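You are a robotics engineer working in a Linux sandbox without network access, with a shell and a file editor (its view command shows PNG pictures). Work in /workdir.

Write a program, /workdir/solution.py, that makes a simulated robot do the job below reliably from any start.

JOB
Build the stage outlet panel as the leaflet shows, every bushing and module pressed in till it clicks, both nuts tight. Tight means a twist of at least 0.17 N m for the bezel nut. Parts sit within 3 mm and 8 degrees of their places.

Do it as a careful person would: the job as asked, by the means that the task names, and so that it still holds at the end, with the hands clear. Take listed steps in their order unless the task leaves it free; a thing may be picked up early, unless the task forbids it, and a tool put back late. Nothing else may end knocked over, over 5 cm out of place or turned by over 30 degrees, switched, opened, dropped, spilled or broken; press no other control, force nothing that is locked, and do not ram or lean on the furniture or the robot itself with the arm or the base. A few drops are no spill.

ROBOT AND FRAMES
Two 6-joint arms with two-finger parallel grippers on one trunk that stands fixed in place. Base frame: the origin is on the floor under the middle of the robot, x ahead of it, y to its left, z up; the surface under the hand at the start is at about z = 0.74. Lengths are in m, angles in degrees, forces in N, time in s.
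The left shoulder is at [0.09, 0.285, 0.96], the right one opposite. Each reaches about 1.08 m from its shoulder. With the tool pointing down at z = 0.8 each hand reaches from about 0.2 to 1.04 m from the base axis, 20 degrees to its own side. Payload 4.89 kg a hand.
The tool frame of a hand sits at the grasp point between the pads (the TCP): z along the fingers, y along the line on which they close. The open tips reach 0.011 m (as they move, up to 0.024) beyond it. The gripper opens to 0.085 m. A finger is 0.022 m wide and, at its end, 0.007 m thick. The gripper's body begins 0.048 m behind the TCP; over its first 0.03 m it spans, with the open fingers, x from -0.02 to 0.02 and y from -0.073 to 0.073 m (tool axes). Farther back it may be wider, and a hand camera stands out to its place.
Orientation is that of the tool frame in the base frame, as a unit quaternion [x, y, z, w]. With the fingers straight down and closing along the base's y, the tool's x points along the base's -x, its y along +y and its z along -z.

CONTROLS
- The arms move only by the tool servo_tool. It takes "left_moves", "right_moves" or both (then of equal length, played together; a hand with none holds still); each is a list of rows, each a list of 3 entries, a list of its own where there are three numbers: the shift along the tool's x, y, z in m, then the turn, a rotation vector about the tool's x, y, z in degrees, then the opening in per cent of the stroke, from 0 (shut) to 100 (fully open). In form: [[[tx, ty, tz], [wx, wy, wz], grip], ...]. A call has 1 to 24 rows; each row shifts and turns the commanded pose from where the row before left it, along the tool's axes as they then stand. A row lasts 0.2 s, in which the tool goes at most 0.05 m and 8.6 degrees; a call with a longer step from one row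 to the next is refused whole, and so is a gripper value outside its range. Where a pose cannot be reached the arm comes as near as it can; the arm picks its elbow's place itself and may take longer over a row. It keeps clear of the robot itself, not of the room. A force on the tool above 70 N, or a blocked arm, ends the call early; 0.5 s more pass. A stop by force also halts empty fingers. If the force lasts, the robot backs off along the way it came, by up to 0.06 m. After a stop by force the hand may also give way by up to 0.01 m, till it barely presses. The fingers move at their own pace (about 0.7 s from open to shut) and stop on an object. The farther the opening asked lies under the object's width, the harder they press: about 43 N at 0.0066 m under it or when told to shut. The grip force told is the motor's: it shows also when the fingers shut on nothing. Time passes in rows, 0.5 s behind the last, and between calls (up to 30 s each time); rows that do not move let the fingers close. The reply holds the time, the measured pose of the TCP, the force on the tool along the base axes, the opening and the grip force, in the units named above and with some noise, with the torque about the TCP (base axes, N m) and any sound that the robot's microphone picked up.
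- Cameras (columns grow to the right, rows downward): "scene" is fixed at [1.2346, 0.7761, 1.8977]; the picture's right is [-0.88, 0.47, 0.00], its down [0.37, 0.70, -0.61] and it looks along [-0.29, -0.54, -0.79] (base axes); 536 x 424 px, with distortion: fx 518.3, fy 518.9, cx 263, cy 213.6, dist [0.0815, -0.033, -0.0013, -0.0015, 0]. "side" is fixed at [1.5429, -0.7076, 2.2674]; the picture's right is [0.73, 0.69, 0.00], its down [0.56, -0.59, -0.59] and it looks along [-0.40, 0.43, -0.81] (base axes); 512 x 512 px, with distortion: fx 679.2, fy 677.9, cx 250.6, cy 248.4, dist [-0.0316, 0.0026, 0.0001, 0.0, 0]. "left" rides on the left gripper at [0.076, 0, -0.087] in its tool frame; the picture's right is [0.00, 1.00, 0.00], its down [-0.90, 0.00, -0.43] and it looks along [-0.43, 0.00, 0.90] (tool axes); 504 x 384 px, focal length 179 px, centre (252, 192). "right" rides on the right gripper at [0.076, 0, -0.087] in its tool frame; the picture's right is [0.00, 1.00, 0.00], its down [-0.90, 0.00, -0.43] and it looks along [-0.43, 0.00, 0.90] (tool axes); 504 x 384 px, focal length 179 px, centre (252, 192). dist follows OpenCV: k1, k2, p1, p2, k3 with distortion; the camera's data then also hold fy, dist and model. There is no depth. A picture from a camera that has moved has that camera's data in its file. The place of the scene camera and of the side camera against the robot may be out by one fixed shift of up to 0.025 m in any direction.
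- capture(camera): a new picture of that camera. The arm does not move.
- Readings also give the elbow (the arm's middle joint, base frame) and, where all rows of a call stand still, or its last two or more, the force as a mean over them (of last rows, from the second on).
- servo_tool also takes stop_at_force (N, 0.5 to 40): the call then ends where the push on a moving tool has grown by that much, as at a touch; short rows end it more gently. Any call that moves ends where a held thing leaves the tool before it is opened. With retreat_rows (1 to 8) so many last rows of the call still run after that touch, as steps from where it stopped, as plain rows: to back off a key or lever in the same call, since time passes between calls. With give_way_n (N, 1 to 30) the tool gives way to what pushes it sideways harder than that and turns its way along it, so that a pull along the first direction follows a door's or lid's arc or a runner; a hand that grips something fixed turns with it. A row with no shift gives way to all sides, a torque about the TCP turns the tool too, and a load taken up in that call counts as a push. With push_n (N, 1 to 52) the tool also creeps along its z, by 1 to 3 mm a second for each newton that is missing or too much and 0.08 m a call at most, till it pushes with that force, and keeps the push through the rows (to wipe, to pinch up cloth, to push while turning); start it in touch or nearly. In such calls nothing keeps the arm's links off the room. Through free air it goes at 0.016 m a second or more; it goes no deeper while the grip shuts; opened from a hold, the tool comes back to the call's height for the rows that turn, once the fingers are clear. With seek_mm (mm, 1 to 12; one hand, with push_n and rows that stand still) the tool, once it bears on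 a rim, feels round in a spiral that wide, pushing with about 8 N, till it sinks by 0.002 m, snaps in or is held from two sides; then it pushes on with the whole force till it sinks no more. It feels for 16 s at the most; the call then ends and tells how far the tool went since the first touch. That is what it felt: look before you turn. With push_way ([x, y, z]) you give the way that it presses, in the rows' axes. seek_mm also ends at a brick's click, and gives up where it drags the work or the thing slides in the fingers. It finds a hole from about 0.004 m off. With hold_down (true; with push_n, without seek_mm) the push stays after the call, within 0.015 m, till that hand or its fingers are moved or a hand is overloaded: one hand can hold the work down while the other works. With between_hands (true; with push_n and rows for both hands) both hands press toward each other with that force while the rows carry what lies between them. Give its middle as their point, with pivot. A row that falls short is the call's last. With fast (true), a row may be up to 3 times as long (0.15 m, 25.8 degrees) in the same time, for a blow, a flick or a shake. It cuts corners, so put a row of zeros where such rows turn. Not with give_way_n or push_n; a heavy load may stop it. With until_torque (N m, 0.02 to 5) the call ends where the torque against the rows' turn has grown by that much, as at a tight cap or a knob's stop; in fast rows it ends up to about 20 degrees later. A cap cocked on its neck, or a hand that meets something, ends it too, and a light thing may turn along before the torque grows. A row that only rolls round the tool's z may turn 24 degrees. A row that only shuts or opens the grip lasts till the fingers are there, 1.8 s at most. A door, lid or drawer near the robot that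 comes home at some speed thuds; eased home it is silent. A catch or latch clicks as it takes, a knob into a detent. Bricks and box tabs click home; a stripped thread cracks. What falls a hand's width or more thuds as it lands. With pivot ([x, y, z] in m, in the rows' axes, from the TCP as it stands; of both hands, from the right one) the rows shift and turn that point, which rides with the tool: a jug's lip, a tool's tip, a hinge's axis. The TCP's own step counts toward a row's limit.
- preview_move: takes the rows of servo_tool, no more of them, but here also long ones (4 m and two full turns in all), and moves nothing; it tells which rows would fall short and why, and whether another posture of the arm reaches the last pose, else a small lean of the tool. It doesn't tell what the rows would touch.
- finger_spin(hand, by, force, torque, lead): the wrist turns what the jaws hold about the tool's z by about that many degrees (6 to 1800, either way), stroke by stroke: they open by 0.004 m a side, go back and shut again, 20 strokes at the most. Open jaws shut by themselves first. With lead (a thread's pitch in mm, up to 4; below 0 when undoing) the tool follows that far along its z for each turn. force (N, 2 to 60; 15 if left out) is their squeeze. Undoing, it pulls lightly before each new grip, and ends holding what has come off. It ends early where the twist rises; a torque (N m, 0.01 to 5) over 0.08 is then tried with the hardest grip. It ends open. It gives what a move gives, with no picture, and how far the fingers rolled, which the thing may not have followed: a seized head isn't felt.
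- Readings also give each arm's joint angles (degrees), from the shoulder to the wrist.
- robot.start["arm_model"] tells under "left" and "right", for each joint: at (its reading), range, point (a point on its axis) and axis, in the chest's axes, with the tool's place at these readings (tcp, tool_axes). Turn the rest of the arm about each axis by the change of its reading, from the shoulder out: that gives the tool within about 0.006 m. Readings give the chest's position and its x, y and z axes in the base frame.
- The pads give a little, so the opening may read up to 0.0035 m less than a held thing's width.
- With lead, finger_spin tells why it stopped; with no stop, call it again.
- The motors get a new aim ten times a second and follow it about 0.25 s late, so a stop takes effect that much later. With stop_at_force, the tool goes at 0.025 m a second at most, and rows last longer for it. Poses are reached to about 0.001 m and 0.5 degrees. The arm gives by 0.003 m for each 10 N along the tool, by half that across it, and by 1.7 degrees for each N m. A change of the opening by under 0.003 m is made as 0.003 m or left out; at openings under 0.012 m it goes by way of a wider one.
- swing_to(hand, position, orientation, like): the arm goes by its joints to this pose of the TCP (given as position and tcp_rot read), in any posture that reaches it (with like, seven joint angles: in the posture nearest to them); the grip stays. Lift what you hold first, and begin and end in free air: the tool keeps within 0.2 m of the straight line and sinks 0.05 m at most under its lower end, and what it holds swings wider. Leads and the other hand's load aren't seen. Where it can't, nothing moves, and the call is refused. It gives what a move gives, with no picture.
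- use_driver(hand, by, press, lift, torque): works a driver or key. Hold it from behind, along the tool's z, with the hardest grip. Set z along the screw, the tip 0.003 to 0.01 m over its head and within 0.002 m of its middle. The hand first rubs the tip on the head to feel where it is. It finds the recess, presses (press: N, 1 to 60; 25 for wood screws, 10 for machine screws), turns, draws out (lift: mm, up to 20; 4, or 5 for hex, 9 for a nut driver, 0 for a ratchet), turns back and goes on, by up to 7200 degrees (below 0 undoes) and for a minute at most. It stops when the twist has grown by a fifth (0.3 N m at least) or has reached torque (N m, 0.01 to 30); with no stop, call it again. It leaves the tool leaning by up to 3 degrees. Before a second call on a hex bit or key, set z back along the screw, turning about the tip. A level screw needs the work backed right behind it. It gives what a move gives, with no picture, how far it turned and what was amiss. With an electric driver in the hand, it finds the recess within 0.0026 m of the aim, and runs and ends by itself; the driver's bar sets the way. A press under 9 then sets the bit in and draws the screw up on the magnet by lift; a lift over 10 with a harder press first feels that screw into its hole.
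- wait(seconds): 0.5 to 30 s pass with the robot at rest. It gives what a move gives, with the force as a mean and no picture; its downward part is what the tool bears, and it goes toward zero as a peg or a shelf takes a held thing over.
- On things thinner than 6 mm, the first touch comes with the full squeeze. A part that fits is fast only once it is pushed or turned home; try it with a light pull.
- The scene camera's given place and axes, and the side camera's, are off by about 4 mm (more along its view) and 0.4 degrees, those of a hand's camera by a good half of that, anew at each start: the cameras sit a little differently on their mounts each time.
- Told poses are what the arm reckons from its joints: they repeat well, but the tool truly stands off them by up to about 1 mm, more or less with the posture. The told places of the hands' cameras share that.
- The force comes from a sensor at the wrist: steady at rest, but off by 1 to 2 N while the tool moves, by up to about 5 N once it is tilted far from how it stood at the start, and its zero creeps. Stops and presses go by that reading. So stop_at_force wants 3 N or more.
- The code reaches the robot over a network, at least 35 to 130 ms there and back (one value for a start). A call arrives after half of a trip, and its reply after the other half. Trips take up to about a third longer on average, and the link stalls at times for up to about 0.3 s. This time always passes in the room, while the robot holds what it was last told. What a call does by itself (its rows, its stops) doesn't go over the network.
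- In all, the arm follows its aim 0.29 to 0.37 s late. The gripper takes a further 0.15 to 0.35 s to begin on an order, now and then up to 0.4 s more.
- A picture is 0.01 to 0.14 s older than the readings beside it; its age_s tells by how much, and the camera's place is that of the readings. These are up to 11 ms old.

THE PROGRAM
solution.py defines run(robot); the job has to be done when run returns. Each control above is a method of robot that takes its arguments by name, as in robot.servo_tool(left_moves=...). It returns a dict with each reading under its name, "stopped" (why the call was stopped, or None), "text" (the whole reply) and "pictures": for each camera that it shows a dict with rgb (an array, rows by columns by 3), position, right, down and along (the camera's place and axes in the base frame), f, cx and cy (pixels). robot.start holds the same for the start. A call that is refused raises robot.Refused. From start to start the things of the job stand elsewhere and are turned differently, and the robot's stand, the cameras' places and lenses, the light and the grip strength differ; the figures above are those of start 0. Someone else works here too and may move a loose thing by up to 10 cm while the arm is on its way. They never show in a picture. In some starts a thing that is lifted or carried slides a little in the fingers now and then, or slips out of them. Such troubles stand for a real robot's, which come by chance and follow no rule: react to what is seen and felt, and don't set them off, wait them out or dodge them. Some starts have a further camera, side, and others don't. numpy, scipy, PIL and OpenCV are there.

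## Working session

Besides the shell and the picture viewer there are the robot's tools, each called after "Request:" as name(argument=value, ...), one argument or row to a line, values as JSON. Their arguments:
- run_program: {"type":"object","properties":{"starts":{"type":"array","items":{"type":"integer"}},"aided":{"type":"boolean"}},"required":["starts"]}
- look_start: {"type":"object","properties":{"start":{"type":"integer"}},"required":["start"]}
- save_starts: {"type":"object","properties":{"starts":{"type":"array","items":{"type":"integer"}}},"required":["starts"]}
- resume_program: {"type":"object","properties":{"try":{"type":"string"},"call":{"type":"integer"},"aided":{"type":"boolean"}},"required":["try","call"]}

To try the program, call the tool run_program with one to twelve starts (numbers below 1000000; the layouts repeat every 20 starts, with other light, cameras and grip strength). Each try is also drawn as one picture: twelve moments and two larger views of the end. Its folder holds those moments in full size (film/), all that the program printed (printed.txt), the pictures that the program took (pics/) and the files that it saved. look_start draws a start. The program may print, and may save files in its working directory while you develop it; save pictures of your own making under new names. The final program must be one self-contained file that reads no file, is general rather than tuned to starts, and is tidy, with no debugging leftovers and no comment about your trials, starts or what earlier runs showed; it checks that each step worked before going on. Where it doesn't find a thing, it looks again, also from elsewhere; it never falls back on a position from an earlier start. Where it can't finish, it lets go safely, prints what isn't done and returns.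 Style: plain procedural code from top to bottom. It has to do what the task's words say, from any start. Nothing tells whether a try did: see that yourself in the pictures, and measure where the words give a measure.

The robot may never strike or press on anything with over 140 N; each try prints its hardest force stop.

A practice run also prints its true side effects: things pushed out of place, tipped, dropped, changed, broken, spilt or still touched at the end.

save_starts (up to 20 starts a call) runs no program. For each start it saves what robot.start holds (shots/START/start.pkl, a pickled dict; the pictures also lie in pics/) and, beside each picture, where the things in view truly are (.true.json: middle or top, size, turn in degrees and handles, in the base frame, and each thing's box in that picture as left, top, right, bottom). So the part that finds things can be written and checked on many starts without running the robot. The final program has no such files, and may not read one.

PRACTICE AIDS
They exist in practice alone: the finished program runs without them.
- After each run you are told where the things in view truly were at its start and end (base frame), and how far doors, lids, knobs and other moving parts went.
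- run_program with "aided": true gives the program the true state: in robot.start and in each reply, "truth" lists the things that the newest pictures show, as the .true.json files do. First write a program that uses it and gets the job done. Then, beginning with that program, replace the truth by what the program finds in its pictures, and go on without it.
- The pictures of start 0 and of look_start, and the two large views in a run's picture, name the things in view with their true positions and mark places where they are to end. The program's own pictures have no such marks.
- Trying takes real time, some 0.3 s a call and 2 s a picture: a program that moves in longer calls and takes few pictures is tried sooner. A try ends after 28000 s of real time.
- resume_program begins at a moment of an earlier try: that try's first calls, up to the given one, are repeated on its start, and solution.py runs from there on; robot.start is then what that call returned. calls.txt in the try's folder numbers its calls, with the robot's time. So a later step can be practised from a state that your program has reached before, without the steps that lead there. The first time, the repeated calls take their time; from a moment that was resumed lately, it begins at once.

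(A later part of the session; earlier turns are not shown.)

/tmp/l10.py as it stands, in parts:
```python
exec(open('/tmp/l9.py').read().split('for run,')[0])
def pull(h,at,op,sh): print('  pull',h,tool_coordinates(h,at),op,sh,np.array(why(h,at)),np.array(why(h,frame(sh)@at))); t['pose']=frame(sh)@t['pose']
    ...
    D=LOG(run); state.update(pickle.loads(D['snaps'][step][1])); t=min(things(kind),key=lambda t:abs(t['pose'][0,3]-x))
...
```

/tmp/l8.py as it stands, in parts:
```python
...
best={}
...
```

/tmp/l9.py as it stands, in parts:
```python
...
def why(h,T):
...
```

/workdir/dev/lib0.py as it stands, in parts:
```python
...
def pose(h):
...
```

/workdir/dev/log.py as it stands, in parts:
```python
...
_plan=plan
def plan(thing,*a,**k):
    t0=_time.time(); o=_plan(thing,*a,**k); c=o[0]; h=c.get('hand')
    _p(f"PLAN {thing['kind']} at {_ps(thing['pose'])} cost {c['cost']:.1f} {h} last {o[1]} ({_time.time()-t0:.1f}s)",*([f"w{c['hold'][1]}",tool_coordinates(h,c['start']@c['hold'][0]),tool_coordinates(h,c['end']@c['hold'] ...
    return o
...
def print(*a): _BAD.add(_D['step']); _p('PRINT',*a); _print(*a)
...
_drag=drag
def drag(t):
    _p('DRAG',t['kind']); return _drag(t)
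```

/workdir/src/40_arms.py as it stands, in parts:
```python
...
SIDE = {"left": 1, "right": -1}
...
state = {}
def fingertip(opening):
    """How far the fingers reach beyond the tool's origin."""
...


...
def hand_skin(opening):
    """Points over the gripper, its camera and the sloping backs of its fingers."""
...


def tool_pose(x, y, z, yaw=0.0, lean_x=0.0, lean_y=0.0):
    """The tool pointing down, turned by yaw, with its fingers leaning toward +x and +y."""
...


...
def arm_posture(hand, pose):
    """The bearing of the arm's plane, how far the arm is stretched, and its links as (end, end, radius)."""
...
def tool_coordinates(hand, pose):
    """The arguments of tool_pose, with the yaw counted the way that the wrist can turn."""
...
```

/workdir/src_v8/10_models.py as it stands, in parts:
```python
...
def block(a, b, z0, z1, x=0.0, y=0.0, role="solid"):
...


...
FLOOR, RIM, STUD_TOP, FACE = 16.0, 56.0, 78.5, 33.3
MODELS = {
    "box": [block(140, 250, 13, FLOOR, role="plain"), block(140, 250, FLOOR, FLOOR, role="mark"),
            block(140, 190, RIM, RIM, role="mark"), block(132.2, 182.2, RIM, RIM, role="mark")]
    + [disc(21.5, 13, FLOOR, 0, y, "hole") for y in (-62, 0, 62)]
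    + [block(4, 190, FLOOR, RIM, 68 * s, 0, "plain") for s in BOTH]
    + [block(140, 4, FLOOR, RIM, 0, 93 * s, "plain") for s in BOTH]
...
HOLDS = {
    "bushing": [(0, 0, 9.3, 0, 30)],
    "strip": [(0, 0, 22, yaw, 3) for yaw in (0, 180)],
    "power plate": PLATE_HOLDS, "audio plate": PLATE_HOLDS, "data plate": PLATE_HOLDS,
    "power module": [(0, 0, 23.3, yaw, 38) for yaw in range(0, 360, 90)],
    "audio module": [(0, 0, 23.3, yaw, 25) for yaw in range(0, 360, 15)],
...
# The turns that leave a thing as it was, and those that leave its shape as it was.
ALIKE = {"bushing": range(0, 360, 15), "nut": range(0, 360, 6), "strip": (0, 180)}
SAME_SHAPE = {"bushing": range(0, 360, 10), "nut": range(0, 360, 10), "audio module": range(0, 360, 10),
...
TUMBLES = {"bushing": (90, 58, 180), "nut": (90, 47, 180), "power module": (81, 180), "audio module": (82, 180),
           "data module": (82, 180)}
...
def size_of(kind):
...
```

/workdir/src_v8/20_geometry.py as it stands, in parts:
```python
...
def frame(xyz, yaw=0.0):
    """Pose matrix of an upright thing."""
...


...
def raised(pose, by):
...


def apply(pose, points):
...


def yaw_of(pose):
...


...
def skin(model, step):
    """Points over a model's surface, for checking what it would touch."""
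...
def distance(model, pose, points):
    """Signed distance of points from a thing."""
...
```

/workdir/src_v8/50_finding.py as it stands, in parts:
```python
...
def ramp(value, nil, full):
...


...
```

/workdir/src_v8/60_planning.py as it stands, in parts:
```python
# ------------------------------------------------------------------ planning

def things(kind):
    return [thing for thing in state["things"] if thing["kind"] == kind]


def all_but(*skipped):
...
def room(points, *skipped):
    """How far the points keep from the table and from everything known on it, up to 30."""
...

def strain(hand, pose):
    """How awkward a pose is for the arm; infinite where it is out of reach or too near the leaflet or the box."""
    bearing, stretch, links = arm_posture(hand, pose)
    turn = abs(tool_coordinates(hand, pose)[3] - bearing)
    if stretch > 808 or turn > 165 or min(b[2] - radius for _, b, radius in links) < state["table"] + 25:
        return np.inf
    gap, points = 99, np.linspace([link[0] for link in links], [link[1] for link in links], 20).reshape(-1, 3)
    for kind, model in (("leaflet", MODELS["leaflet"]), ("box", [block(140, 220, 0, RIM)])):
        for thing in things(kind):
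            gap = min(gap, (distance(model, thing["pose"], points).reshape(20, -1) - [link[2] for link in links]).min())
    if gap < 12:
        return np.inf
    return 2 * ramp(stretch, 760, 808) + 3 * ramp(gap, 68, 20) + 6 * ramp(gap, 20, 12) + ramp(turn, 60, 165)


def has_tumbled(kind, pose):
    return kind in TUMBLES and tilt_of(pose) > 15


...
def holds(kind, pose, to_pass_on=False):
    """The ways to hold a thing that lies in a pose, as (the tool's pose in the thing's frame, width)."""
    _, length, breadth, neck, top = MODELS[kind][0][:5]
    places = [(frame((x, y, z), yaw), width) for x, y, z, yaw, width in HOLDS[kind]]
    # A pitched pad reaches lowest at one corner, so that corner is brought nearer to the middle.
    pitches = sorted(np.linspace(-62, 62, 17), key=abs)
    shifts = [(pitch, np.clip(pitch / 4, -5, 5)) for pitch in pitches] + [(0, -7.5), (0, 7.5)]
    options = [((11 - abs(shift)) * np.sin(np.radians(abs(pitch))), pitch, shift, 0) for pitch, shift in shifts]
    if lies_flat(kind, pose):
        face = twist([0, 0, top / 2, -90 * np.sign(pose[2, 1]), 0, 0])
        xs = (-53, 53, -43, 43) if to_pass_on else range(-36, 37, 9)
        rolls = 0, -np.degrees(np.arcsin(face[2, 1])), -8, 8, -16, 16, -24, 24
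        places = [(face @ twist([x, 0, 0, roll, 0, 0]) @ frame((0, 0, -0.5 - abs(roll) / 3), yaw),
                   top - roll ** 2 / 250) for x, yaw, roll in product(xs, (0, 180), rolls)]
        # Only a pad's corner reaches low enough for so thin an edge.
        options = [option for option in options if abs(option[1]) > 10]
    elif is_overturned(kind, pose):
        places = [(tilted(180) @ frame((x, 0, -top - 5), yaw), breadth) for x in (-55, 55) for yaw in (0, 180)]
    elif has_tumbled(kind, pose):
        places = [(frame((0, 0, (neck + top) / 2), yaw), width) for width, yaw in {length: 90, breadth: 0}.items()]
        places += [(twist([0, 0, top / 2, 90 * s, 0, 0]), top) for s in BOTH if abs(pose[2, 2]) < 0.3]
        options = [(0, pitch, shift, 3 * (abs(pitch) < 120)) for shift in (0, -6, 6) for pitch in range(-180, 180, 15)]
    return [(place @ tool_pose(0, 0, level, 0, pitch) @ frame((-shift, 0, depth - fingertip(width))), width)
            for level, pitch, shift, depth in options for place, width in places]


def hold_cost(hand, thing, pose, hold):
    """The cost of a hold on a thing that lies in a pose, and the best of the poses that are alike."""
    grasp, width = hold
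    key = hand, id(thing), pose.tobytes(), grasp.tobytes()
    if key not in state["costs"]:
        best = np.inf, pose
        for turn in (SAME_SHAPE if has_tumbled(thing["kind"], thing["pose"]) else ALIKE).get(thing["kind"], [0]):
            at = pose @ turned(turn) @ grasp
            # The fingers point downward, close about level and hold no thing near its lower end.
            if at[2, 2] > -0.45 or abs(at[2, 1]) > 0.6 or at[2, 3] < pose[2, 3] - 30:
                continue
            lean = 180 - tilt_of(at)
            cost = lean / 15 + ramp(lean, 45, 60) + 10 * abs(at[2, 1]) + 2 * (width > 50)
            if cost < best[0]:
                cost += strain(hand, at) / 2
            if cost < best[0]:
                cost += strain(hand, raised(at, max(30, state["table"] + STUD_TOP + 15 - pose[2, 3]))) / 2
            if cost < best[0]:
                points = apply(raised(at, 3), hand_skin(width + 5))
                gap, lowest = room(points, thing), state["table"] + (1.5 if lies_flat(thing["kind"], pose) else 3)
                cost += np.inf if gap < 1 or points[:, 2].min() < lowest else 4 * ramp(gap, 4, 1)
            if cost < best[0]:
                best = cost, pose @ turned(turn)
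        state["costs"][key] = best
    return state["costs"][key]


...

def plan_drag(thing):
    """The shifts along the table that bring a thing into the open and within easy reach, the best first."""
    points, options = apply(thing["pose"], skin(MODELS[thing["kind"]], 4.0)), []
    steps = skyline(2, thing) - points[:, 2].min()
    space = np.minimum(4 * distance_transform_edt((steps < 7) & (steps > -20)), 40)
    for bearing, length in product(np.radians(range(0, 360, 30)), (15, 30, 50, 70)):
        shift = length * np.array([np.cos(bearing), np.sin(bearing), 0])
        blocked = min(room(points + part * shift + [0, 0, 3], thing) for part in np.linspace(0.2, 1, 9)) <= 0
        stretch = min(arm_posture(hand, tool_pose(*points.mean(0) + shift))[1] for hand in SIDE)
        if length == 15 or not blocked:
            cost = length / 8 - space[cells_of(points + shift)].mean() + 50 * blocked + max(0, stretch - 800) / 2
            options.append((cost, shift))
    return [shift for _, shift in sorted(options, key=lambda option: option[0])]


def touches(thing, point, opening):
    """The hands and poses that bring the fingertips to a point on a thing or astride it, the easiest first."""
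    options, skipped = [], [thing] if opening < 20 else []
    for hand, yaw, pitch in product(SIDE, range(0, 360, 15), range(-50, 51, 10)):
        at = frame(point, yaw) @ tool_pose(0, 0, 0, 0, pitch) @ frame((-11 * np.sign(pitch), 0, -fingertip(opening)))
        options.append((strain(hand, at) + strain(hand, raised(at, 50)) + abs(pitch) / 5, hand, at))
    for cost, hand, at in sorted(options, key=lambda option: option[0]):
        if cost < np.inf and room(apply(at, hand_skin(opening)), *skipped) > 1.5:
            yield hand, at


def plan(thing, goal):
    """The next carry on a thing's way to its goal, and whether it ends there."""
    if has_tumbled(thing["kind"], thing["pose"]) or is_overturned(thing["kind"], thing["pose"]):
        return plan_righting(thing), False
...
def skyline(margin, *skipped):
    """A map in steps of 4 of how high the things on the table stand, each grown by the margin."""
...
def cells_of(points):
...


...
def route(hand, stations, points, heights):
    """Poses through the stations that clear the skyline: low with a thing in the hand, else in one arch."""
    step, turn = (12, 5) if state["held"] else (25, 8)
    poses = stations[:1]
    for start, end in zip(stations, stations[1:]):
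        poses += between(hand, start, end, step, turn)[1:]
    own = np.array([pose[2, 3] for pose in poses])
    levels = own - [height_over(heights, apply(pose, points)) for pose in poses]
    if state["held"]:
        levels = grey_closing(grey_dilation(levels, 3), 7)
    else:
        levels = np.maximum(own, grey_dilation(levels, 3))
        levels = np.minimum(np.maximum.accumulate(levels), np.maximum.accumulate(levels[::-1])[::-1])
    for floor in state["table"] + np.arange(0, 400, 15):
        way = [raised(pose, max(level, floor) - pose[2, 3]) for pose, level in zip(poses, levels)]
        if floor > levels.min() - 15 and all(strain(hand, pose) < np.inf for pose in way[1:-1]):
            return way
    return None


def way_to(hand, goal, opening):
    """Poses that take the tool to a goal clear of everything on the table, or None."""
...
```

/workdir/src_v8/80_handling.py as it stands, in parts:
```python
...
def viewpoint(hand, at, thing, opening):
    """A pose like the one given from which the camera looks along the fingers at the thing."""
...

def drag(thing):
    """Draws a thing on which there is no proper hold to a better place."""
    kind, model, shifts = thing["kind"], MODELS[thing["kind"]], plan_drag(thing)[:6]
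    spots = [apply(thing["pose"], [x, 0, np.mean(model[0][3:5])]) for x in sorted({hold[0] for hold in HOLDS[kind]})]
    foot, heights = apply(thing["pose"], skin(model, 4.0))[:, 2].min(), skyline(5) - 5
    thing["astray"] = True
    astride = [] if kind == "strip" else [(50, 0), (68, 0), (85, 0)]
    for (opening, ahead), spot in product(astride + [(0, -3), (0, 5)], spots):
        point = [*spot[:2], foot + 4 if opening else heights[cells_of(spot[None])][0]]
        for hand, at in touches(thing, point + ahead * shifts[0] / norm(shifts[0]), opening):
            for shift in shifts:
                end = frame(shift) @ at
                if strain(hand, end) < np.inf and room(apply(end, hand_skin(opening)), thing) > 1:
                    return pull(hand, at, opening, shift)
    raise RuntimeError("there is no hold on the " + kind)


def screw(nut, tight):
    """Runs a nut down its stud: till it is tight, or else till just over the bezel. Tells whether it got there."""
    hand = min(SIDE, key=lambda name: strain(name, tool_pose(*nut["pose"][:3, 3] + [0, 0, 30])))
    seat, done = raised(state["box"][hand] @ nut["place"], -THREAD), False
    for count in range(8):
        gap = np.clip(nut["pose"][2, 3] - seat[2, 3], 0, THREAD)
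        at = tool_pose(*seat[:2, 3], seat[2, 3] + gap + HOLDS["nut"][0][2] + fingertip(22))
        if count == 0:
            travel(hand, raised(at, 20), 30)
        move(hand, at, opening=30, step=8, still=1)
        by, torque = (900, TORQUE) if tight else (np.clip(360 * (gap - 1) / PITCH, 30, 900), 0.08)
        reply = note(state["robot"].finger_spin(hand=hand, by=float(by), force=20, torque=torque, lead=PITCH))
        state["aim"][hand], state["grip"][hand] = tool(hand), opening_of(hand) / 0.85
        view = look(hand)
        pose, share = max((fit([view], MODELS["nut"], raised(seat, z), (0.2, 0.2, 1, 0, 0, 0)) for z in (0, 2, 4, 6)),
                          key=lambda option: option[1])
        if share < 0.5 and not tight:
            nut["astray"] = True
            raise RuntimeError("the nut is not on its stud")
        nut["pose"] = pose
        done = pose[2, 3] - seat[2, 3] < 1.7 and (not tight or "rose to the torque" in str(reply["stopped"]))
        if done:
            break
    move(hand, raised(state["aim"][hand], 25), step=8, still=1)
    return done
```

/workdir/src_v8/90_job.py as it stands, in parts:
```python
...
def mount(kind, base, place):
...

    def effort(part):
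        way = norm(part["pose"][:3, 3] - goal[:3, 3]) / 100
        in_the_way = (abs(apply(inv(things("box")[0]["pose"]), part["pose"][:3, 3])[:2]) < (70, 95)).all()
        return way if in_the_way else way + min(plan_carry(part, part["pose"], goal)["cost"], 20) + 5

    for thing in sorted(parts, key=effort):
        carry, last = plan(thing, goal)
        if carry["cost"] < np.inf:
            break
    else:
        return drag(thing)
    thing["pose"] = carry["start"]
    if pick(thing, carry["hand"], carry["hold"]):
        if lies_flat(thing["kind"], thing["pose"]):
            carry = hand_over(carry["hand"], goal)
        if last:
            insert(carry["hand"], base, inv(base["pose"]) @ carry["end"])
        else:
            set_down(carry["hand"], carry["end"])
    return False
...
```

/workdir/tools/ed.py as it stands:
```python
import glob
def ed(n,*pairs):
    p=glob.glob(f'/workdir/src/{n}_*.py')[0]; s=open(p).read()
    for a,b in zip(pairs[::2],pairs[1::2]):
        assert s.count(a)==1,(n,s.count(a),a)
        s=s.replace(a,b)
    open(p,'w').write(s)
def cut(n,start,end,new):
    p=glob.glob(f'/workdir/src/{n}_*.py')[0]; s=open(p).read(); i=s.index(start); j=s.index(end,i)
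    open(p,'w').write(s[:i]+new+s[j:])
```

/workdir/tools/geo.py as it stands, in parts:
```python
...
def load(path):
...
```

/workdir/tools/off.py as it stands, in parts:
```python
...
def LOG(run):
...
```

```bash
cd /workdir && cat > /tmp/l12.py <<'E'
exec(open('/tmp/l9.py').read().split('for run,')[0])
D=LOG('024_start22'); state.update(pickle.loads(D['snaps'][19][1])); t=min(things('nut'),key=lambda t:abs(t['pose'][0,3]-1078)); h='right'
print(things('leaflet')[0]['pose'][:3,3])
for pitch in (46.5,54,62,66,70):
    g=frame((0,0,4.5))@tool_pose(0,0,6*np.sin(np.radians(pitch)),0,-pitch)@frame((5,0,-fingertip(22)))
    print(pitch,[(yaw,*np.round(why(h,frame(t['pose'][:3,3],yaw+180)@g))[[0,1,4]].astype(int),*np.round(why(h,raised(frame(t['pose'][:3,3],yaw+180)@g,93)))[[0,1]].astype(int)) for yaw in range(45,66,3)],room(apply(frame(t['pose'][:3,3],230)@g,hand_skin(30)),t))
import collections
o=collections.defaultdict(list)
for r in pickle.load(open('/tmp/rows.pkl','rb')):
    k=int(r[0].split('start')[1]); v=(k,*r[5][:2,3].round().astype(int),round(yaw_of(r[5])))
    if v not in o[k%20]: o[k%20].append(v)
for k in sorted(o): print(o[k])
E
python3 /tmp/l12.py; cat src/30_fit.py
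```

```text
[656. -80. 745.]
46.5 [(45, 793, -19, 125, 789, -1), (48, 798, -15, 122, 795, -9), (51, 803, -11, 119, 801, -14), (54, 809, -8, 115, 807, -13), (57, 816, -3, 112, 814, -9), (60, 822, -1, 109, 821, -4), (63, 830, 0, 106, 829, -2)] 4.8526364964322966
54 [(45, 787, -9, 124, 780, 1), (48, 793, -5, 121, 785, -2), (51, 798, -1, 117, 791, -4), (54, 804, 3, 114, 798, -4), (57, 810, 6, 111, 805, -2), (60, 817, 11, 108, 812, 2), (63, 825, 13, 104, 820, 9)] 4.801115935510552
62 [(45, 790, 3, 123, 777, -1), (48, 795, 7, 120, 783, 0), (51, 800, 11, 116, 789, 1), (54, 806, 14, 113, 795, 4), (57, 812, 19, 110, 801, 6), (60, 818, 22, 106, 808, 8), (63, 824, 23, 103, 816, 18)] 4.740505130525889
66 [(45, 795, 8, 123, 779, -1), (48, 800, 12, 119, 785, 2), (51, 805, 17, 116, 791, 5), (54, 810, 21, 112, 797, 9), (57, 816, 24, 109, 803, 10), (60, 821, 27, 106, 809, 14), (63, 827, 28, 103, 816, 24)] 4.708366719492346
70 [(45, 802, 14, 122, 785, 3), (48, 808, 18, 119, 790, 7), (51, 813, 22, 115, 796, 9), (54, 818, 31, 112, 802, 13), (57, 822, 32, 109, 807, 18), (60, 827, 33, 105, 813, 24), (63, 832, 33, 102, 818, 31)] 4.675213166746289
[(0, 640, 8, 0), (20, 642, 8, 0), (40, 640, 12, 0)]
[(1, 640, 22, 0), (21, 642, 22, 0), (41, 644, 25, 2)]
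[(2, 656, -84, 0), (22, 656, -80, 0), (42, 656, -82, 0)]
[(3, 632, -2, 0), (23, 630, -2, 0), (43, 628, 0, 0)]
[(4, 634, 6, 0), (24, 632, 10, 0), (44, 632, 10, 0)]
[(5, 630, -2, 0), (25, 630, 0, 0), (45, 628, -4, 0)]
[(6, 628, -2, 0), (26, 628, -2, 0), (46, 630, 0, 0)]
[(7, 630, -2, 0), (27, 630, -2, 0), (47, 632, -4, 0)]
[(8, 630, 0, 0), (28, 628, 0, 0)]
[(9, 630, -4, 0), (29, 628, 2, 0)]
[(10, 630, -2, 0), (30, 628, 3, 2)]
[(11, 634, -26, 0), (31, 634, -24, 0)]
[(12, 638, 41, 2), (32, 636, 39, 2)]
[(13, 626, -4, 0), (33, 628, -2, 0)]
[(14, 634, -8, 0), (34, 632, -8, 0)]
[(15, 644, -84, 0), (35, 642, -83, -2)]
[(16, 638, 4, 0), (36, 634, 0, 0)]
[(17, 634, 56, 0), (37, 634, 58, 0)]
[(18, 638, 14, 0), (38, 632, 14, 0)]
[(19, 640, -6, 0), (39, 638, -5, 2), (39, 638, -8, 0)]
# ------------------------------------------------------------------ fitting models to pictures

def project(view, points):
    p = apply(inv(view["pose"]), points)
    return p[..., :2] / np.maximum(p[..., 2:], 1.0) * view["f"] + view["centre"]


def sample(image, pixels):
    pixels = np.asarray(pixels, np.float32)
    flat = pixels.reshape(len(pixels), -1, 2)
    found = cv2.remap(image, flat[..., 0], flat[..., 1], cv2.INTER_CUBIC, borderMode=cv2.BORDER_REPLICATE)
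    return found.reshape(pixels.shape[:-1] + image.shape[2:])


def in_sight(view, points, others=()):
    """Which points lie in the picture, clear of the gripper and of other things."""
    pixels = project(view, points)
    seen = ((pixels > 5) & (pixels < np.array(view["rgb"].shape[1::-1]) - 6)).all(1)
    for model, pose in list(view["covers"]) + list(others):
        seen &= ~hidden(model, pose, points, view["pose"][:3, 3], 1.0)
    return seen


def visible_edges(view, model, pose, others=(), step=2.0):
    """Points on the model's edges that the camera can see, and their tangents, in the model's frame."""
    eye = apply(inv(pose), view["pose"][:3, 3])
    points, tangents = [], []
    for prism in model:
        shape, a, b, z0, z1, x, y, role = prism
        if role == "plain":
            continue
        ring, along = outline(prism, step if max(a, b) < 50 else 2 * step)
        for z in {z0, z1}:
            points.append(np.c_[ring, np.full(len(ring), z)])
            tangents.append(np.c_[along, np.zeros(len(ring))])
        if role == "solid":
            if shape == "round":
                bearing = np.arctan2(eye[1] - y, eye[0] - x)
                t = bearing + np.array([-1, 1]) * np.arccos(a / max(a, 2 * np.hypot(eye[0] - x, eye[1] - y)))
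                posts = np.c_[np.cos(t), np.sin(t)] * a / 2
            else:
                posts = np.array([[a, b], [a, -b], [-a, b], [-a, -b]]) / 2
            for z in np.arange(z0 + step, z1 - step / 2, step):
                points.append(np.c_[posts + [x, y], np.full(len(posts), z)])
                tangents.append(np.tile([0, 0, 1.0], (len(posts), 1)))
    points, tangents = np.vstack(points), np.vstack(tangents)
    seen = ~hidden(model, np.eye(4), points, eye) & in_sight(view, apply(pose, points), others)
    return points[seen], tangents[seen]


def edge_normals(view, pose, points, tangents):
    pixels = project(view, apply(pose, points))
    along = project(view, apply(pose, points + 0.1 * tangents)) - pixels
    along /= norm(along, axis=1, keepdims=True) + 1e-9
    return pixels, along[:, ::-1] * [1, -1]


def match_edges(view, pose, points, tangents, reach):
    """The picture's edges next to the model's: their pixels, normals and weights."""
    pixels, normals = edge_normals(view, pose, points, tangents)
    steps = np.arange(-reach - 1, reach + 1.01, 0.5)
    slope = sample(view["slope"][0], pixels[:, None] + steps[:, None] * normals[:, None]) * normals[:, None, :1]
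    slope += sample(view["slope"][1], pixels[:, None] + steps[:, None] * normals[:, None]) * normals[:, None, 1:]
    slope = norm(slope, axis=2)
    peaks = (slope[:, 1:-1] >= slope[:, :-2]) & (slope[:, 1:-1] > slope[:, 2:])
    best = np.argmax(peaks * slope[:, 1:-1] * np.exp(-(steps[1:-1] / reach) ** 2 * 1.5), axis=1)
    rows = np.arange(len(points))
    before, peak, after = slope[rows, best], slope[rows, best + 1], slope[rows, best + 2]
    offset = steps[best + 1] + 0.25 * np.clip((after - before) / np.maximum(2 * peak - before - after, 1e-6), -1, 1)
    found = pixels + offset[:, None] * normals
    weights = peaks[rows, best] * peak ** 2 / (peak ** 2 + 10.0 ** 2)
    # Edges that run close together blur into one, so they count for less.
    apart = pixels[None] - pixels[:, None]
    across = abs((apart * normals[:, None]).sum(2))
    crowded = (norm(apart, axis=2) < 3.2) & (across > 0.7) & (across < 2.6) & (abs(normals @ normals.T) > 0.92)
    return found, normals, weights * np.where(crowded.any(1), 0.25, 1.0)


def solve(misses, weights, spreads, start, scale):
    """Robust least squares on misses(x), with x held near zero by its spreads."""
    x, spreads = np.array(start, float), np.array(spreads, float)
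    free = np.flatnonzero(spreads)
    base = misses(x)
    slopes = np.stack([(misses(x + 0.01 * np.eye(len(x))[i]) - base) / 0.01 for i in free], axis=1)
    step = np.zeros(len(free))
    for _ in range(5):
        w = weights / (1 + ((base + slopes @ step) / scale) ** 2)
        normal = slopes.T @ (slopes * w[:, None]) + np.diag(spreads[free] ** -2)
        step = -np.linalg.solve(normal, slopes.T @ (w * base) + x[free] / spreads[free] ** 2)
    x[free] += step
    return x


def fit(views, model, pose, spreads, others=(), axes=None):
    """Refines a pose on the edges in the views. Gives the pose and the share of edges that agree.

    The spreads tell how far it may shift along and turn about the axes, which are level if none are given.
    """
    if axes is None:
        axes = frame(middle_of(model, pose), yaw_of(pose))
    x, local = np.zeros(6), inv(axes) @ pose
    for reach in (4, 3, 2, 1.5, 1.5):
        now, matches = axes @ twist(x) @ local, []
        for view in views:
            points, tangents = visible_edges(view, model, now, others)
            if len(points) > 8:
                matches.append((view, points) + match_edges(view, now, points, tangents, reach))
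        if not matches:
            return pose, 0.0

        def misses(step):
            return np.concatenate([((project(v, apply(axes @ twist(step) @ local, p)) - found) * normals).sum(1)
                                   for v, p, found, normals, _ in matches])

        weights = np.concatenate([m[4] for m in matches])
        x = solve(misses, weights, spreads, x, reach / 3)
    return axes @ twist(x) @ local, float(np.mean((abs(misses(x)) < 0.9) & (weights > 0.08)))
```

```bash
cd /workdir && python3 - <<'E'
exec(open('/workdir/tools/ed.py').read())
cut(60,'def plan_drag','def plan(thing','''def plan_drag(thing):
    """The shifts along the table that bring a thing into the open and within easy reach, the best first."""
    points, options = apply(thing["pose"], skin(MODELS[thing["kind"]], 4.0)), []
    steps = skyline(2, thing) - points[:, 2].min()
    space = np.minimum(4 * distance_transform_edt((steps < 7) & (steps > -20)), 40)
    for bearing, length in product(np.radians(range(0, 360, 30)), (15, 30, 50, 70)):
        shift = length * np.array([np.cos(bearing), np.sin(bearing), 0])
        blocked = min(room(points + part * shift + [0, 0, 3], thing) for part in np.linspace(0.2, 1, 9)) <= 0
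        middle = points.mean(0) + shift
        stretch, hand = min((arm_posture(hand, tool_pose(*middle))[1], hand) for hand in SIDE)
        effort = min(strain(hand, tool_pose(*middle, 0, lean, -lean * SIDE[hand])) for lean in (0, 15, 30))
        if length == 15 or not blocked:
            cost = length / 8 - space[cells_of(points + shift)].mean() + 50 * blocked
            options.append((cost + max(0, stretch - 800) / 2 + 2 * min(effort, 12), shift))
    return [shift for _, shift in sorted(options, key=lambda option: option[0])]


def touches(thing, point, opening, aside=0):
    """The hands and poses that bring the fingertips to a point on a thing or astride it, the easiest first."""
    options, skipped = [], [thing] if opening < 20 else []
    for hand, yaw, pitch, y in product(SIDE, range(0, 360, 10), range(-60, 61, 10), {aside, -aside}):
        at = frame(point, yaw) @ tool_pose(0, 0, 0, 0, pitch) @ frame((-11 * np.sign(pitch), y, -fingertip(opening)))
        options.append((strain(hand, at) + strain(hand, raised(at, 50)) + abs(pitch) / 5, hand, at))
    for cost, hand, at in sorted(options, key=lambda option: option[0]):
        if cost < np.inf and room(apply(at, hand_skin(opening)), *skipped) > 1.5:
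            yield hand, at


''')
cut(80,'def drag','def screw','''def drag(thing):
    """Draws a thing on which there is no proper hold to a better place."""
    kind, model, shifts = thing["kind"], MODELS[thing["kind"]], plan_drag(thing)[:8]
    spots = [apply(thing["pose"], [x, 0, np.mean(model[0][3:5])]) for x in sorted({h[0] for h in HOLDS[kind]}, key=abs)]
    foot, heights = apply(thing["pose"], skin(model, 4.0))[:, 2].min(), skyline(5) - 5
    thing["astray"] = True
    astride = [] if kind == "strip" else [(50, 0, 0), (68, 0, 0), (85, 0, 0)]
    # Wide open, one finger reaches farther than the tool's middle does, and rakes a small thing in as it shuts.
    rake = [(85, 0, 38 - size_of(kind) / 2)] if kind in TUMBLES else []
    for (opening, ahead, aside), spot in product(astride + [(0, -3, 0), (0, 5, 0)] + rake, spots):
        point = [*spot[:2], foot + 4 if opening else heights[cells_of(spot[None])][0]]
        for hand, at in touches(thing, point + ahead * shifts[0] / norm(shifts[0]), opening, aside):
            for shift in shifts:
                end = frame(shift) @ at
                if strain(hand, end) < np.inf and room(apply(end, hand_skin(opening)), thing) > 1:
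                    return pull(hand, at, opening, shift)
    raise RuntimeError("there is no hold on the " + kind)


''')
E
sed -i 's/^    drag(t); print(time.time()-t0); \(.*\)$/    for _ in range(3):\n      print("  ",[s[:2].round() for s in plan_drag(t)[:8]]); state["costs"]={}; t0=time.time()\n      try: drag(t)\n      except RuntimeError as e: print(e); break\n      print(time.time()-t0); \1\n      if c["cost"]<99: break/' /tmp/l10.py; python3 /tmp/l10.py
```

```text
024_start28 [1004.73  108.7   739.35] 34.83813587807412 [('box', array([866.,   0.]), 0), ('strip', array([865.,  31.]), 0), ('strip', array([866., -31.]), 0), ('bushing', array([865.,  62.]), -90), ('bushing', array([865.,   0.]), 45), ('audio module', array([872., 196.]), 0)]
   [array([35., 61.]), array([30.,  0.]), array([43., 25.]), array([50.,  0.]), array([ 43., -25.]), array([61., 35.]), array([ 35., -61.]), array([70.,  0.])]
there is no hold on the data plate
024_start30 [1009.42  117.97  739.48] 36.10275224399714 [('box', array([865.,  -0.]), 0), ('strip', array([865.,  31.]), 0), ('power plate', array([991., 271.]), -25), ('power module', array([839., 204.]), 11), ('bushing', array([865.,  62.]), -90), ('bushing', array([865.,   0.]), -45)]
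   [array([ 8., 13.]), array([13.,  7.]), array([  8., -13.]), array([15., 26.]), array([15.,  0.]), array([13., -8.]), array([26., 15.]), array([25., 43.])]
  pull left [1001.21  117.82  788.1   -20.     37.59  -13.68] 0 [ 7.5  12.99  0.  ] [746.66  28.62   6.    69.86  11.87] [749.98  24.27   6.    75.81  12.83]
5.213857650756836
   then inf True
   [array([-7., 13.]), array([ 0., 15.]), array([ 0., 30.]), array([ 8., 13.]), array([ -0., -15.]), array([13.,  7.]), array([  8., -13.]), array([15.,  0.])]
  pull left [1011.71  130.81  788.1   -20.     37.59  -13.68] 0 [-7.5  12.99  0.  ] [752.88  20.73   6.    75.62  12.86] [741.86  33.43   6.    83.56  13.69]
5.169047594070435
   then inf True
   [array([ 8., 13.]), array([  8., -13.]), array([13.,  7.]), array([13., -8.]), array([15.,  0.]), array([ 15., -26.]), array([26., 15.]), array([ 26., -15.])]
  pull left [1001.21  143.8   788.1   -20.     37.59  -13.68] 0 [ 7.5  12.99  0.  ] [738.95  36.68   6.    83.9   13.67] [742.69  32.08   6.    91.06  14.63]
5.556527376174927
   then 11.286795207879958 True
024_start22 [1078.59 -298.64  739.16] 0.0003120995533782381 [('nut', array([1008., -399.]), 0), ('rack', array([ 915., -275.]), -90)]
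   [array([-70.,   0.]), array([-61., -35.]), array([-61.,  35.]), array([-50.,   0.]), array([-43., -25.]), array([-43.,  25.]), array([-30.,   0.]), array([-35., -61.])]
there is no hold on the nut
024_start22 [1078.59 -298.64  739.16] 0.0003120995533782381 [('rack', array([ 915., -275.]), -90)]
   [array([-70.,   0.]), array([-61., -35.]), array([-61.,  35.]), array([-50.,   0.]), array([-43., -25.]), array([-43.,  25.]), array([-35., -61.]), array([-30.,   0.])]
there is no hold on the nut
```

```bash
cd /workdir && cat > /tmp/l13.py <<'E'
exec(open('/tmp/l9.py').read().split('for run,')[0])
D=LOG('024_start22'); state.update(pickle.loads(D['snaps'][19][1])); t=min(things('nut'),key=lambda t:abs(t['pose'][0,3]-1078)); h='right'
point=t['pose'][:3,3]+[0,0,4]
for pitch in (40,50,55,60,65):
  for yaw in range(40,90,10):
    at=frame(point,yaw+180)@tool_pose(0,0,0,0,-pitch)@frame((11,-27,-fingertip(85)))
    print(pitch,yaw,at[:3,3],[tuple(np.round(why(h,raised(at,z)))[[0,1]].astype(int)) for z in (0,20,50)],round(room(apply(at,hand_skin(85))),1),strain(h,at))
E
python3 /tmp/l13.py
```

```text
40 40 [1062.19 -277.16  758.8 ] [(790, -27), (789, -28), (788, -13)] 4.0 inf
40 50 [1058.71 -280.33  758.8 ] [(800, -29), (799, -25), (798, -30)] 4.0 inf
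40 60 [1055.83 -284.06  758.8 ] [(814, -23), (813, -26), (813, -26)] 4.0 inf
40 70 [1053.64 -288.24  758.8 ] [(833, -17), (832, -17), (832, -18)] 4.0 inf
40 80 [1052.22 -292.73  758.8 ] [(856, -14), (856, -14), (857, -16)] 4.0 inf
50 40 [1060.09 -278.91  758.78] [(778, -26), (775, -31), (772, -12)] 4.0 inf
50 50 [1056.95 -282.43  758.78] [(788, -21), (786, -24), (784, -23)] 4.0 inf
50 60 [1054.46 -286.43  758.78] [(804, -10), (802, -12), (800, -14)] 4.0 inf
50 70 [1052.71 -290.81  758.78] [(825, 0), (824, -1), (822, -1)] 4.0 inf
50 80 [1051.74 -295.42  758.78] [(853, 3), (852, 3), (852, 1)] 4.0 inf
55 40 [1059.05 -279.78  758.59] [(775, -24), (772, -30), (769, -20)] 4.0 inf
55 50 [1056.08 -283.46  758.59] [(786, -15), (784, -17), (780, -18)] 4.0 inf
55 60 [1053.79 -287.6   758.59] [(802, -3), (799, -5), (797, -7)] 4.0 inf
55 70 [1052.25 -292.08  758.59] [(823, 7), (821, 7), (819, 7)] 4.0 inf
55 80 [1051.51 -296.75  758.59] [(852, 10), (851, 10), (851, 8)] 4.0 inf
60 40 [1058.03 -280.64  758.28] [(777, -21), (773, -23), (768, -25)] 4.0 inf
60 50 [1055.22 -284.49  758.28] [(788, -7), (784, -10), (780, -12)] 4.0 inf
60 60 [1053.12 -288.76  758.28] [(802, 4), (799, 2), (795, -1)] 4.0 inf
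60 70 [1051.79 -293.33  758.28] [(822, 14), (819, 14), (817, 13)] 4.0 inf
60 80 [1051.28 -298.07  758.28] [(853, 17), (851, 17), (850, 15)] 4.0 inf
65 40 [1057.04 -281.48  757.86] [(781, -16), (777, -17), (771, -20)] 4.0 inf
65 50 [1054.38 -285.48  757.86] [(793, -1), (789, -2), (783, -6)] 4.0 inf
65 60 [1052.47 -289.89  757.86] [(805, 11), (802, 9), (797, 4)] 4.0 inf
65 70 [1051.35 -294.56  757.86] [(822, 20), (820, 20), (816, 19)] 4.0 inf
65 80 [1051.05 -299.35  757.86] [(854, 23), (852, 22), (850, 21)] 4.0 inf
```

```bash
cd /workdir && python3 - <<'E'
exec(open('/workdir/tools/ed.py').read())
ed(60,'def touches(thing, point, opening, aside=0):','def touches(thing, point, opening):',
'''    for hand, yaw, pitch, y in product(SIDE, range(0, 360, 10), range(-60, 61, 10), {aside, -aside}):
        at = frame(point, yaw) @ tool_pose(0, 0, 0, 0, pitch) @ frame((-11 * np.sign(pitch), y, -fingertip(opening)))''',
'''    for hand, yaw, pitch in product(SIDE, range(0, 360, 15), range(-50, 51, 10)):
        at = frame(point, yaw) @ tool_pose(0, 0, 0, 0, pitch) @ frame((-11 * np.sign(pitch), 0, -fingertip(opening)))''',
'def strain(hand, pose):','def strain(hand, pose, clearance=USUAL_CLEARANCE):',
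'''    if gap < 12:
        return np.inf
    return 2 * ramp(stretch, 760, 808) + 3 * ramp(gap, 68, 20) + 6 * ramp(gap, 20, 12) + ramp(turn, 60, 165)''',
'''    if gap < clearance:
        return np.inf
    nearness = np.interp(gap, (LEAST_CLEARANCE, USUAL_CLEARANCE, 20, 68), (200, 9, 3, 0))
    return 2 * ramp(stretch, 760, 808) + nearness + ramp(turn, 60, 165)''',
'''# ------------------------------------------------------------------ planning
''','''# ------------------------------------------------------------------ planning

# How far an arm keeps from the leaflet and the box: as a rule, and where a part can be reached in no other way.
USUAL_CLEARANCE, LEAST_CLEARANCE = 12, 3

''',
'pitches = sorted(np.linspace(-62, 62, 17), key=abs)','pitches = sorted([*np.linspace(-62, 62, 17), -67, 67], key=abs)',
'at[2, 2] > -0.45','at[2, 2] > -0.38',
'''                cost += strain(hand, at) / 2
            if cost < best[0]:
                cost += strain(hand, raised(at, max(30, state["table"] + STUD_TOP + 15 - pose[2, 3]))) / 2
''','''                cost += strain(hand, at, LEAST_CLEARANCE) / 2
            if cost < best[0]:
                lifted = strain(hand, raised(at, 30), LEAST_CLEARANCE)
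                high = strain(hand, raised(at, max(30, state["table"] + STUD_TOP + 15 - pose[2, 3])))
                cost += max(lifted - 9, min(high, 20)) / 2
''',
'''    for floor in state["table"] + np.arange(0, 400, 15):''','''    cramped = any(strain(hand, raised(poses[end], up)) == np.inf for end in (0, -1) for up in (0, 30))
    clearance = LEAST_CLEARANCE if cramped else USUAL_CLEARANCE
    for floor in state["table"] + np.arange(0, 400, 15):''',
'all(strain(hand, pose) < np.inf for pose in way[1:-1])','all(strain(hand, pose, clearance) < np.inf for pose in way[1:-1])')
cut(80,'def drag','def screw','''def drag(thing):
    """Draws a thing on which there is no proper hold to a better place. Tells whether it found a way to."""
    kind, model, shifts = thing["kind"], MODELS[thing["kind"]], plan_drag(thing)
    spots = [apply(thing["pose"], [x, 0, np.mean(model[0][3:5])]) for x in sorted({h[0] for h in HOLDS[kind]}, key=abs)]
    foot, heights = apply(thing["pose"], skin(model, 4.0))[:, 2].min(), skyline(5) - 5
    ahead = shifts[0] / norm(shifts[0])
    astride = [] if kind == "strip" else [(50, 14)] * ("plate" in kind) + [(50, 4), (68, 4), (85, 4)]
    grips = [(opening, np.r_[spot[:2], foot + up]) for opening, up in astride for spot in spots[:1 if up > 4 else 3]]
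    grips += [(0, np.r_[spot[:2], heights[cells_of(spot[None])]] + by * ahead) for by in (-3, 5) for spot in spots]
    for count, (opening, point) in product((6, len(shifts)), grips):
        for hand, at in touches(thing, point, opening):
            for shift in shifts[:count]:
                end = frame(shift) @ at
                if strain(hand, end) < np.inf and room(apply(end, hand_skin(opening)), thing) > 1:
                    thing["astray"] = True
                    pull(hand, at, opening, shift)
                    return True
    return False


''')
ed(90,'''        if carry["cost"] < np.inf:
            break
    else:
        return drag(thing)
''','''        if carry["cost"] < 40:
            break
    else:
        if drag(thing):
            return False
        if carry["cost"] == np.inf:
            thing["astray"] = True
            raise RuntimeError("there is no hold on the " + kind)
''')
ed(10,'"nut": range(0, 360, 6), "strip"','"nut": range(0, 360, 4), "strip"')
E
python3 /tmp/l10.py; (python3 /tmp/l8.py 0 > /tmp/o0 & python3 /tmp/l8.py 1 > /tmp/o1; wait); sort -n /tmp/o0 /tmp/o1
```

```text
024_start28 [1004.73  108.7   739.35] 34.83813587807412 [('box', array([866.,   0.]), 0), ('strip', array([865.,  31.]), 0), ('strip', array([866., -31.]), 0), ('bushing', array([865.,  62.]), -90), ('bushing', array([865.,   0.]), 45), ('audio module', array([872., 196.]), 0)]
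   [array([35., 61.]), array([30.,  0.]), array([43., 25.]), array([50.,  0.]), array([ 43., -25.]), array([61., 35.]), array([ 35., -61.]), array([70.,  0.])]
  pull left [999.73 110.04 776.64 -15.    38.64 -10.35] 50 [-7.5  12.99  0.  ] [749.27  22.11   6.    50.63   5.38] [737.88  34.35   6.    58.09   6.2 ]
5.256609916687012
   then 8.580508949824761 True
024_start30 [1009.42  117.97  739.48] 36.10275224399714 [('box', array([865.,  -0.]), 0), ('strip', array([865.,  31.]), 0), ('power plate', array([991., 271.]), -25), ('power module', array([839., 204.]), 11), ('bushing', array([865.,  62.]), -90), ('bushing', array([865.,   0.]), -45)]
   [array([ 8., 13.]), array([13.,  7.]), array([  8., -13.]), array([15., 26.]), array([15.,  0.]), array([13., -8.]), array([26., 15.]), array([25., 43.])]
  pull left [1004.42  119.31  776.76  -15.     38.64  -10.35] 50 [ 7.5  12.99  0.  ] [750.74  17.69   6.    54.38   6.07] [753.91  13.12   6.    60.01   7.04]
0.7210249900817871
   then inf True
   [array([-7., 13.]), array([ 0., 15.]), array([ 0., 30.]), array([ 8., 13.]), array([ -0., -15.]), array([13.,  7.]), array([  8., -13.]), array([15.,  0.])]
  pull left [1011.92  132.3   776.76  -15.     38.64  -10.35] 50 [-7.5  12.99  0.  ] [753.91  13.12   6.    60.01   7.04] [742.81  25.84   6.    68.09   7.87]
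0.666074275970459
   then 11.649483751000364 True
024_start22 [1078.59 -298.64  739.16] 0.0003120995533782381 [('nut', array([1008., -399.]), 0), ('rack', array([ 915., -275.]), -90)]
   [array([-70.,   0.]), array([-61., -35.]), array([-61.,  35.]), array([-50.,   0.]), array([-43., -25.]), array([-43.,  25.]), array([-30.,   0.]), array([-35., -61.])]
2.5094330310821533
   then inf True
   [array([-70.,   0.]), array([-61., -35.]), array([-61.,  35.]), array([-50.,   0.]), array([-43., -25.]), array([-43.,  25.]), array([-30.,   0.]), array([-35., -61.])]
2.5908737182617188
   then inf True
   [array([-70.,   0.]), array([-61., -35.]), array([-61.,  35.]), array([-50.,   0.]), array([-43., -25.]), array([-43.,  25.]), array([-30.,   0.]), array([-35., -61.])]
2.5576274394989014
   then inf True
024_start22 [1078.59 -298.64  739.16] 0.0003120995533782381 [('rack', array([ 915., -275.]), -90)]
   [array([-70.,   0.]), array([-61., -35.]), array([-61.,  35.]), array([-50.,   0.]), array([-43., -25.]), array([-43.,  25.]), array([-35., -61.]), array([-30.,   0.])]
2.6101927757263184
   then inf True
   [array([-70.,   0.]), array([-61., -35.]), array([-61.,  35.]), array([-50.,   0.]), array([-43., -25.]), array([-43.,  25.]), array([-35., -61.]), array([-30.,   0.])]
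2.6422386169433594
   then inf True
   [array([-70.,   0.]), array([-61., -35.]), array([-61.,  35.]), array([-50.,   0.]), array([-43., -25.]), array([-43.,  25.]), array([-35., -61.]), array([-30.,   0.])]
2.613668441772461
   then inf True
0 030_start40 nut[1055. -343.] 5.1 via v3; nut[1000. -276.] 3.4 via v5
1 030_start41 nut[1000. -288.] 3.1 via v5; nut[1079. -351.] 6.0 via v2
2 030_start42 nut[1008. -399.] 3.6 via v7; nut[1078. -299.] inf
3 030_start43 nut[ 999. -341.] 3.2 via v4; nut[ 973. -257.] 4.1 via v4
4 031_start44 nut[1044. -295.] 5.3 via v5; nut[ 982. -285.] 2.7 via v5
5 031_start45 nut[ 987. -427.] 2.1 via v3
6 031_start46 nut[ 999. -409.] 2.5 via v3
7 031_start47 data plate[1013.  133.] 7.0 v4; nut[ 979. -336.] 2.3 via v6; nut[1043. -406.] 4.1 via v3
8 024_start28 data plate[1005.  109.] inf; nut[1022. -298.] 4.7 via v4
9 024_start29 nut[1039. -346.] 4.4 via v4
10 024_start30 data plate[1009.  118.] inf; nut[ 976. -337.] 2.1 via v4; nut[1063. -281.] 7.2 via v5
11 024_start31 nut[1013. -293.] 4.2 via v5
12 025_start32 nut[ 973. -282.] 3.7 via v4
13 027_start33 nut[ 984. -339.] 2.2 via v6
14 027_start34 nut[1004. -288.] 3.7 via v4
15 027_start35 nut[1042. -373.] 5.6 via v4
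16 027_start36 nut[1008. -400.] 3.0 via v3
17 027_start37 nut[1010. -320.] 3.1 via v2
18 027_start38 nut[1023. -347.] 3.6 via v3; nut[1000. -300.] 3.1 via v5
19 027_start39 nut[ 987. -421.] 2.1 via v3; nut[ 989. -366.] 2.3 via v5
```

```bash
cd /workdir && python3 - <<'E'
exec(open('/workdir/tools/ed.py').read())
cut(60,'def strain','def has_tumbled','''def strain(hand, pose, cramped=False):
    """How awkward a pose is for the arm; infinite where it is out of reach or too near the table, leaflet or box.

    Cramped poses, for a part that can be reached in no other way, may use up the margins at a high cost.
    """
    bearing, stretch, links = arm_posture(hand, pose)
    turn = abs(tool_coordinates(hand, pose)[3] - bearing)
    used = max((stretch - 808) / 4, (state["table"] + 25 - min(b[2] - radius for _, b, radius in links)) / 18)
    if used > cramped or turn > 165:
        return np.inf
    gap, points = 99, np.linspace([link[0] for link in links], [link[1] for link in links], 20).reshape(-1, 3)
    for kind, model in (("leaflet", MODELS["leaflet"]), ("box", [block(140, 220, 0, RIM)])):
        for thing in things(kind):
            gap = min(gap, (distance(model, thing["pose"], points).reshape(20, -1) - [link[2] for link in links]).min())
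    used = max(used, (12 - gap) / 14)
    if used > cramped:
        return np.inf
    if used > 0:
        return 100 + 100 * used
    return 2 * ramp(stretch, 760, 808) + 3 * ramp(gap, 68, 20) + 6 * ramp(gap, 20, 12) + ramp(turn, 60, 165)


''')
ed(60,'''
# How far an arm keeps from the leaflet and the box: as a rule, and where a part can be reached in no other way.
USUAL_CLEARANCE, LEAST_CLEARANCE = 12, 3

''','','-67, 67]','-58, 58]','at[2, 2] > -0.38','at[2, 2] > -0.45',
'strain(hand, at, LEAST_CLEARANCE)','strain(hand, at, cramped=True)',
'''                lifted = strain(hand, raised(at, 30), LEAST_CLEARANCE)
''','''                lifted = strain(hand, raised(at, 30), cramped=True)
''',
'''    clearance = LEAST_CLEARANCE if cramped else USUAL_CLEARANCE
''','','strain(hand, pose, clearance)','strain(hand, pose, cramped)')
ed(10,'"nut": range(0, 360, 4), "strip"','"nut": range(0, 360, 3), "strip"')
E
cat > /tmp/l14.py <<'E'
exec(open('/tmp/l9.py').read().split('for run,')[0])
for dy in (0,-4,-8):
  for dx in (0,2):
    D=LOG('024_start22'); state.update(pickle.loads(D['snaps'][19][1])); t=min(things('nut'),key=lambda t:abs(t['pose'][0,3]-1078)); h='right'
    things('leaflet')[0]['pose'][1,3]+=dy; t['pose'][0,3]+=dx; t0=time.time()
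    c,l=plan(t,things('box')[0]['pose']@frame((0,110,76))); print(dy,dx,c['cost'],round(time.time()-t0))
    if c['cost']==np.inf: continue
    at=c['start']@c['hold'][0]; v=viewpoint(h,at,t,32); end=c['end']@c['hold'][0]
    print(' at',tool_coordinates(h,at),np.array(why(h,at)[:2]),'view',tool_coordinates(h,v),np.array(why(h,v)[:2]),'end',tool_coordinates(h,end))
    for a,b in ((state['aim'][h],v),(v,raised(at,17)),(raised(at,10),raised(end,10))):
        if b[0,3]<950: state['held']=t; t['in hand']=inv(c['hold'][0])
        state['aim'][h]=a; w=way_to(h,b,32); print('   ',w and [round(why(h,p)[1]) for p in w],w and round(max(why(h,p)[0] for p in w)))
    state['held']=None
E
python3 /tmp/l14.py
```

```text
0 0 115.3427401454615 6
 at [1068.21 -314.63  764.76 -123.     33.77   52.  ] [811.61  18.66] view [1021.56 -386.47  770.21 -123.     33.77   52.  ] [765.51  44.26] end [ 723.32 -136.97  764.76  -63.11  -28.05   55.29]Traceback (most recent call last):
  File "/tmp/l14.py", line 12, in <module>
    state['aim'][h]=a; w=way_to(h,b,32); print('   ',w and [round(why(h,p)[1]) for p in w],w and round(max(why(h,p)[0] for p in w)))
                         ~~~~~~^^^^^^^^
  File "/workdir/src/60_planning.py", line 318, in way_to
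    points = np.vstack([hand_skin(opening_of(hand)), hand_skin(opening or opening_of(hand))])
                                  ~~~~~~~~~~^^^^^^
  File "/workdir/src/40_arms.py", line 97, in opening_of
    return state["readings"][hand + "_opening"] * 1000
           ~~~~~^^^^^^^^^^^^
KeyError: 'readings'
```

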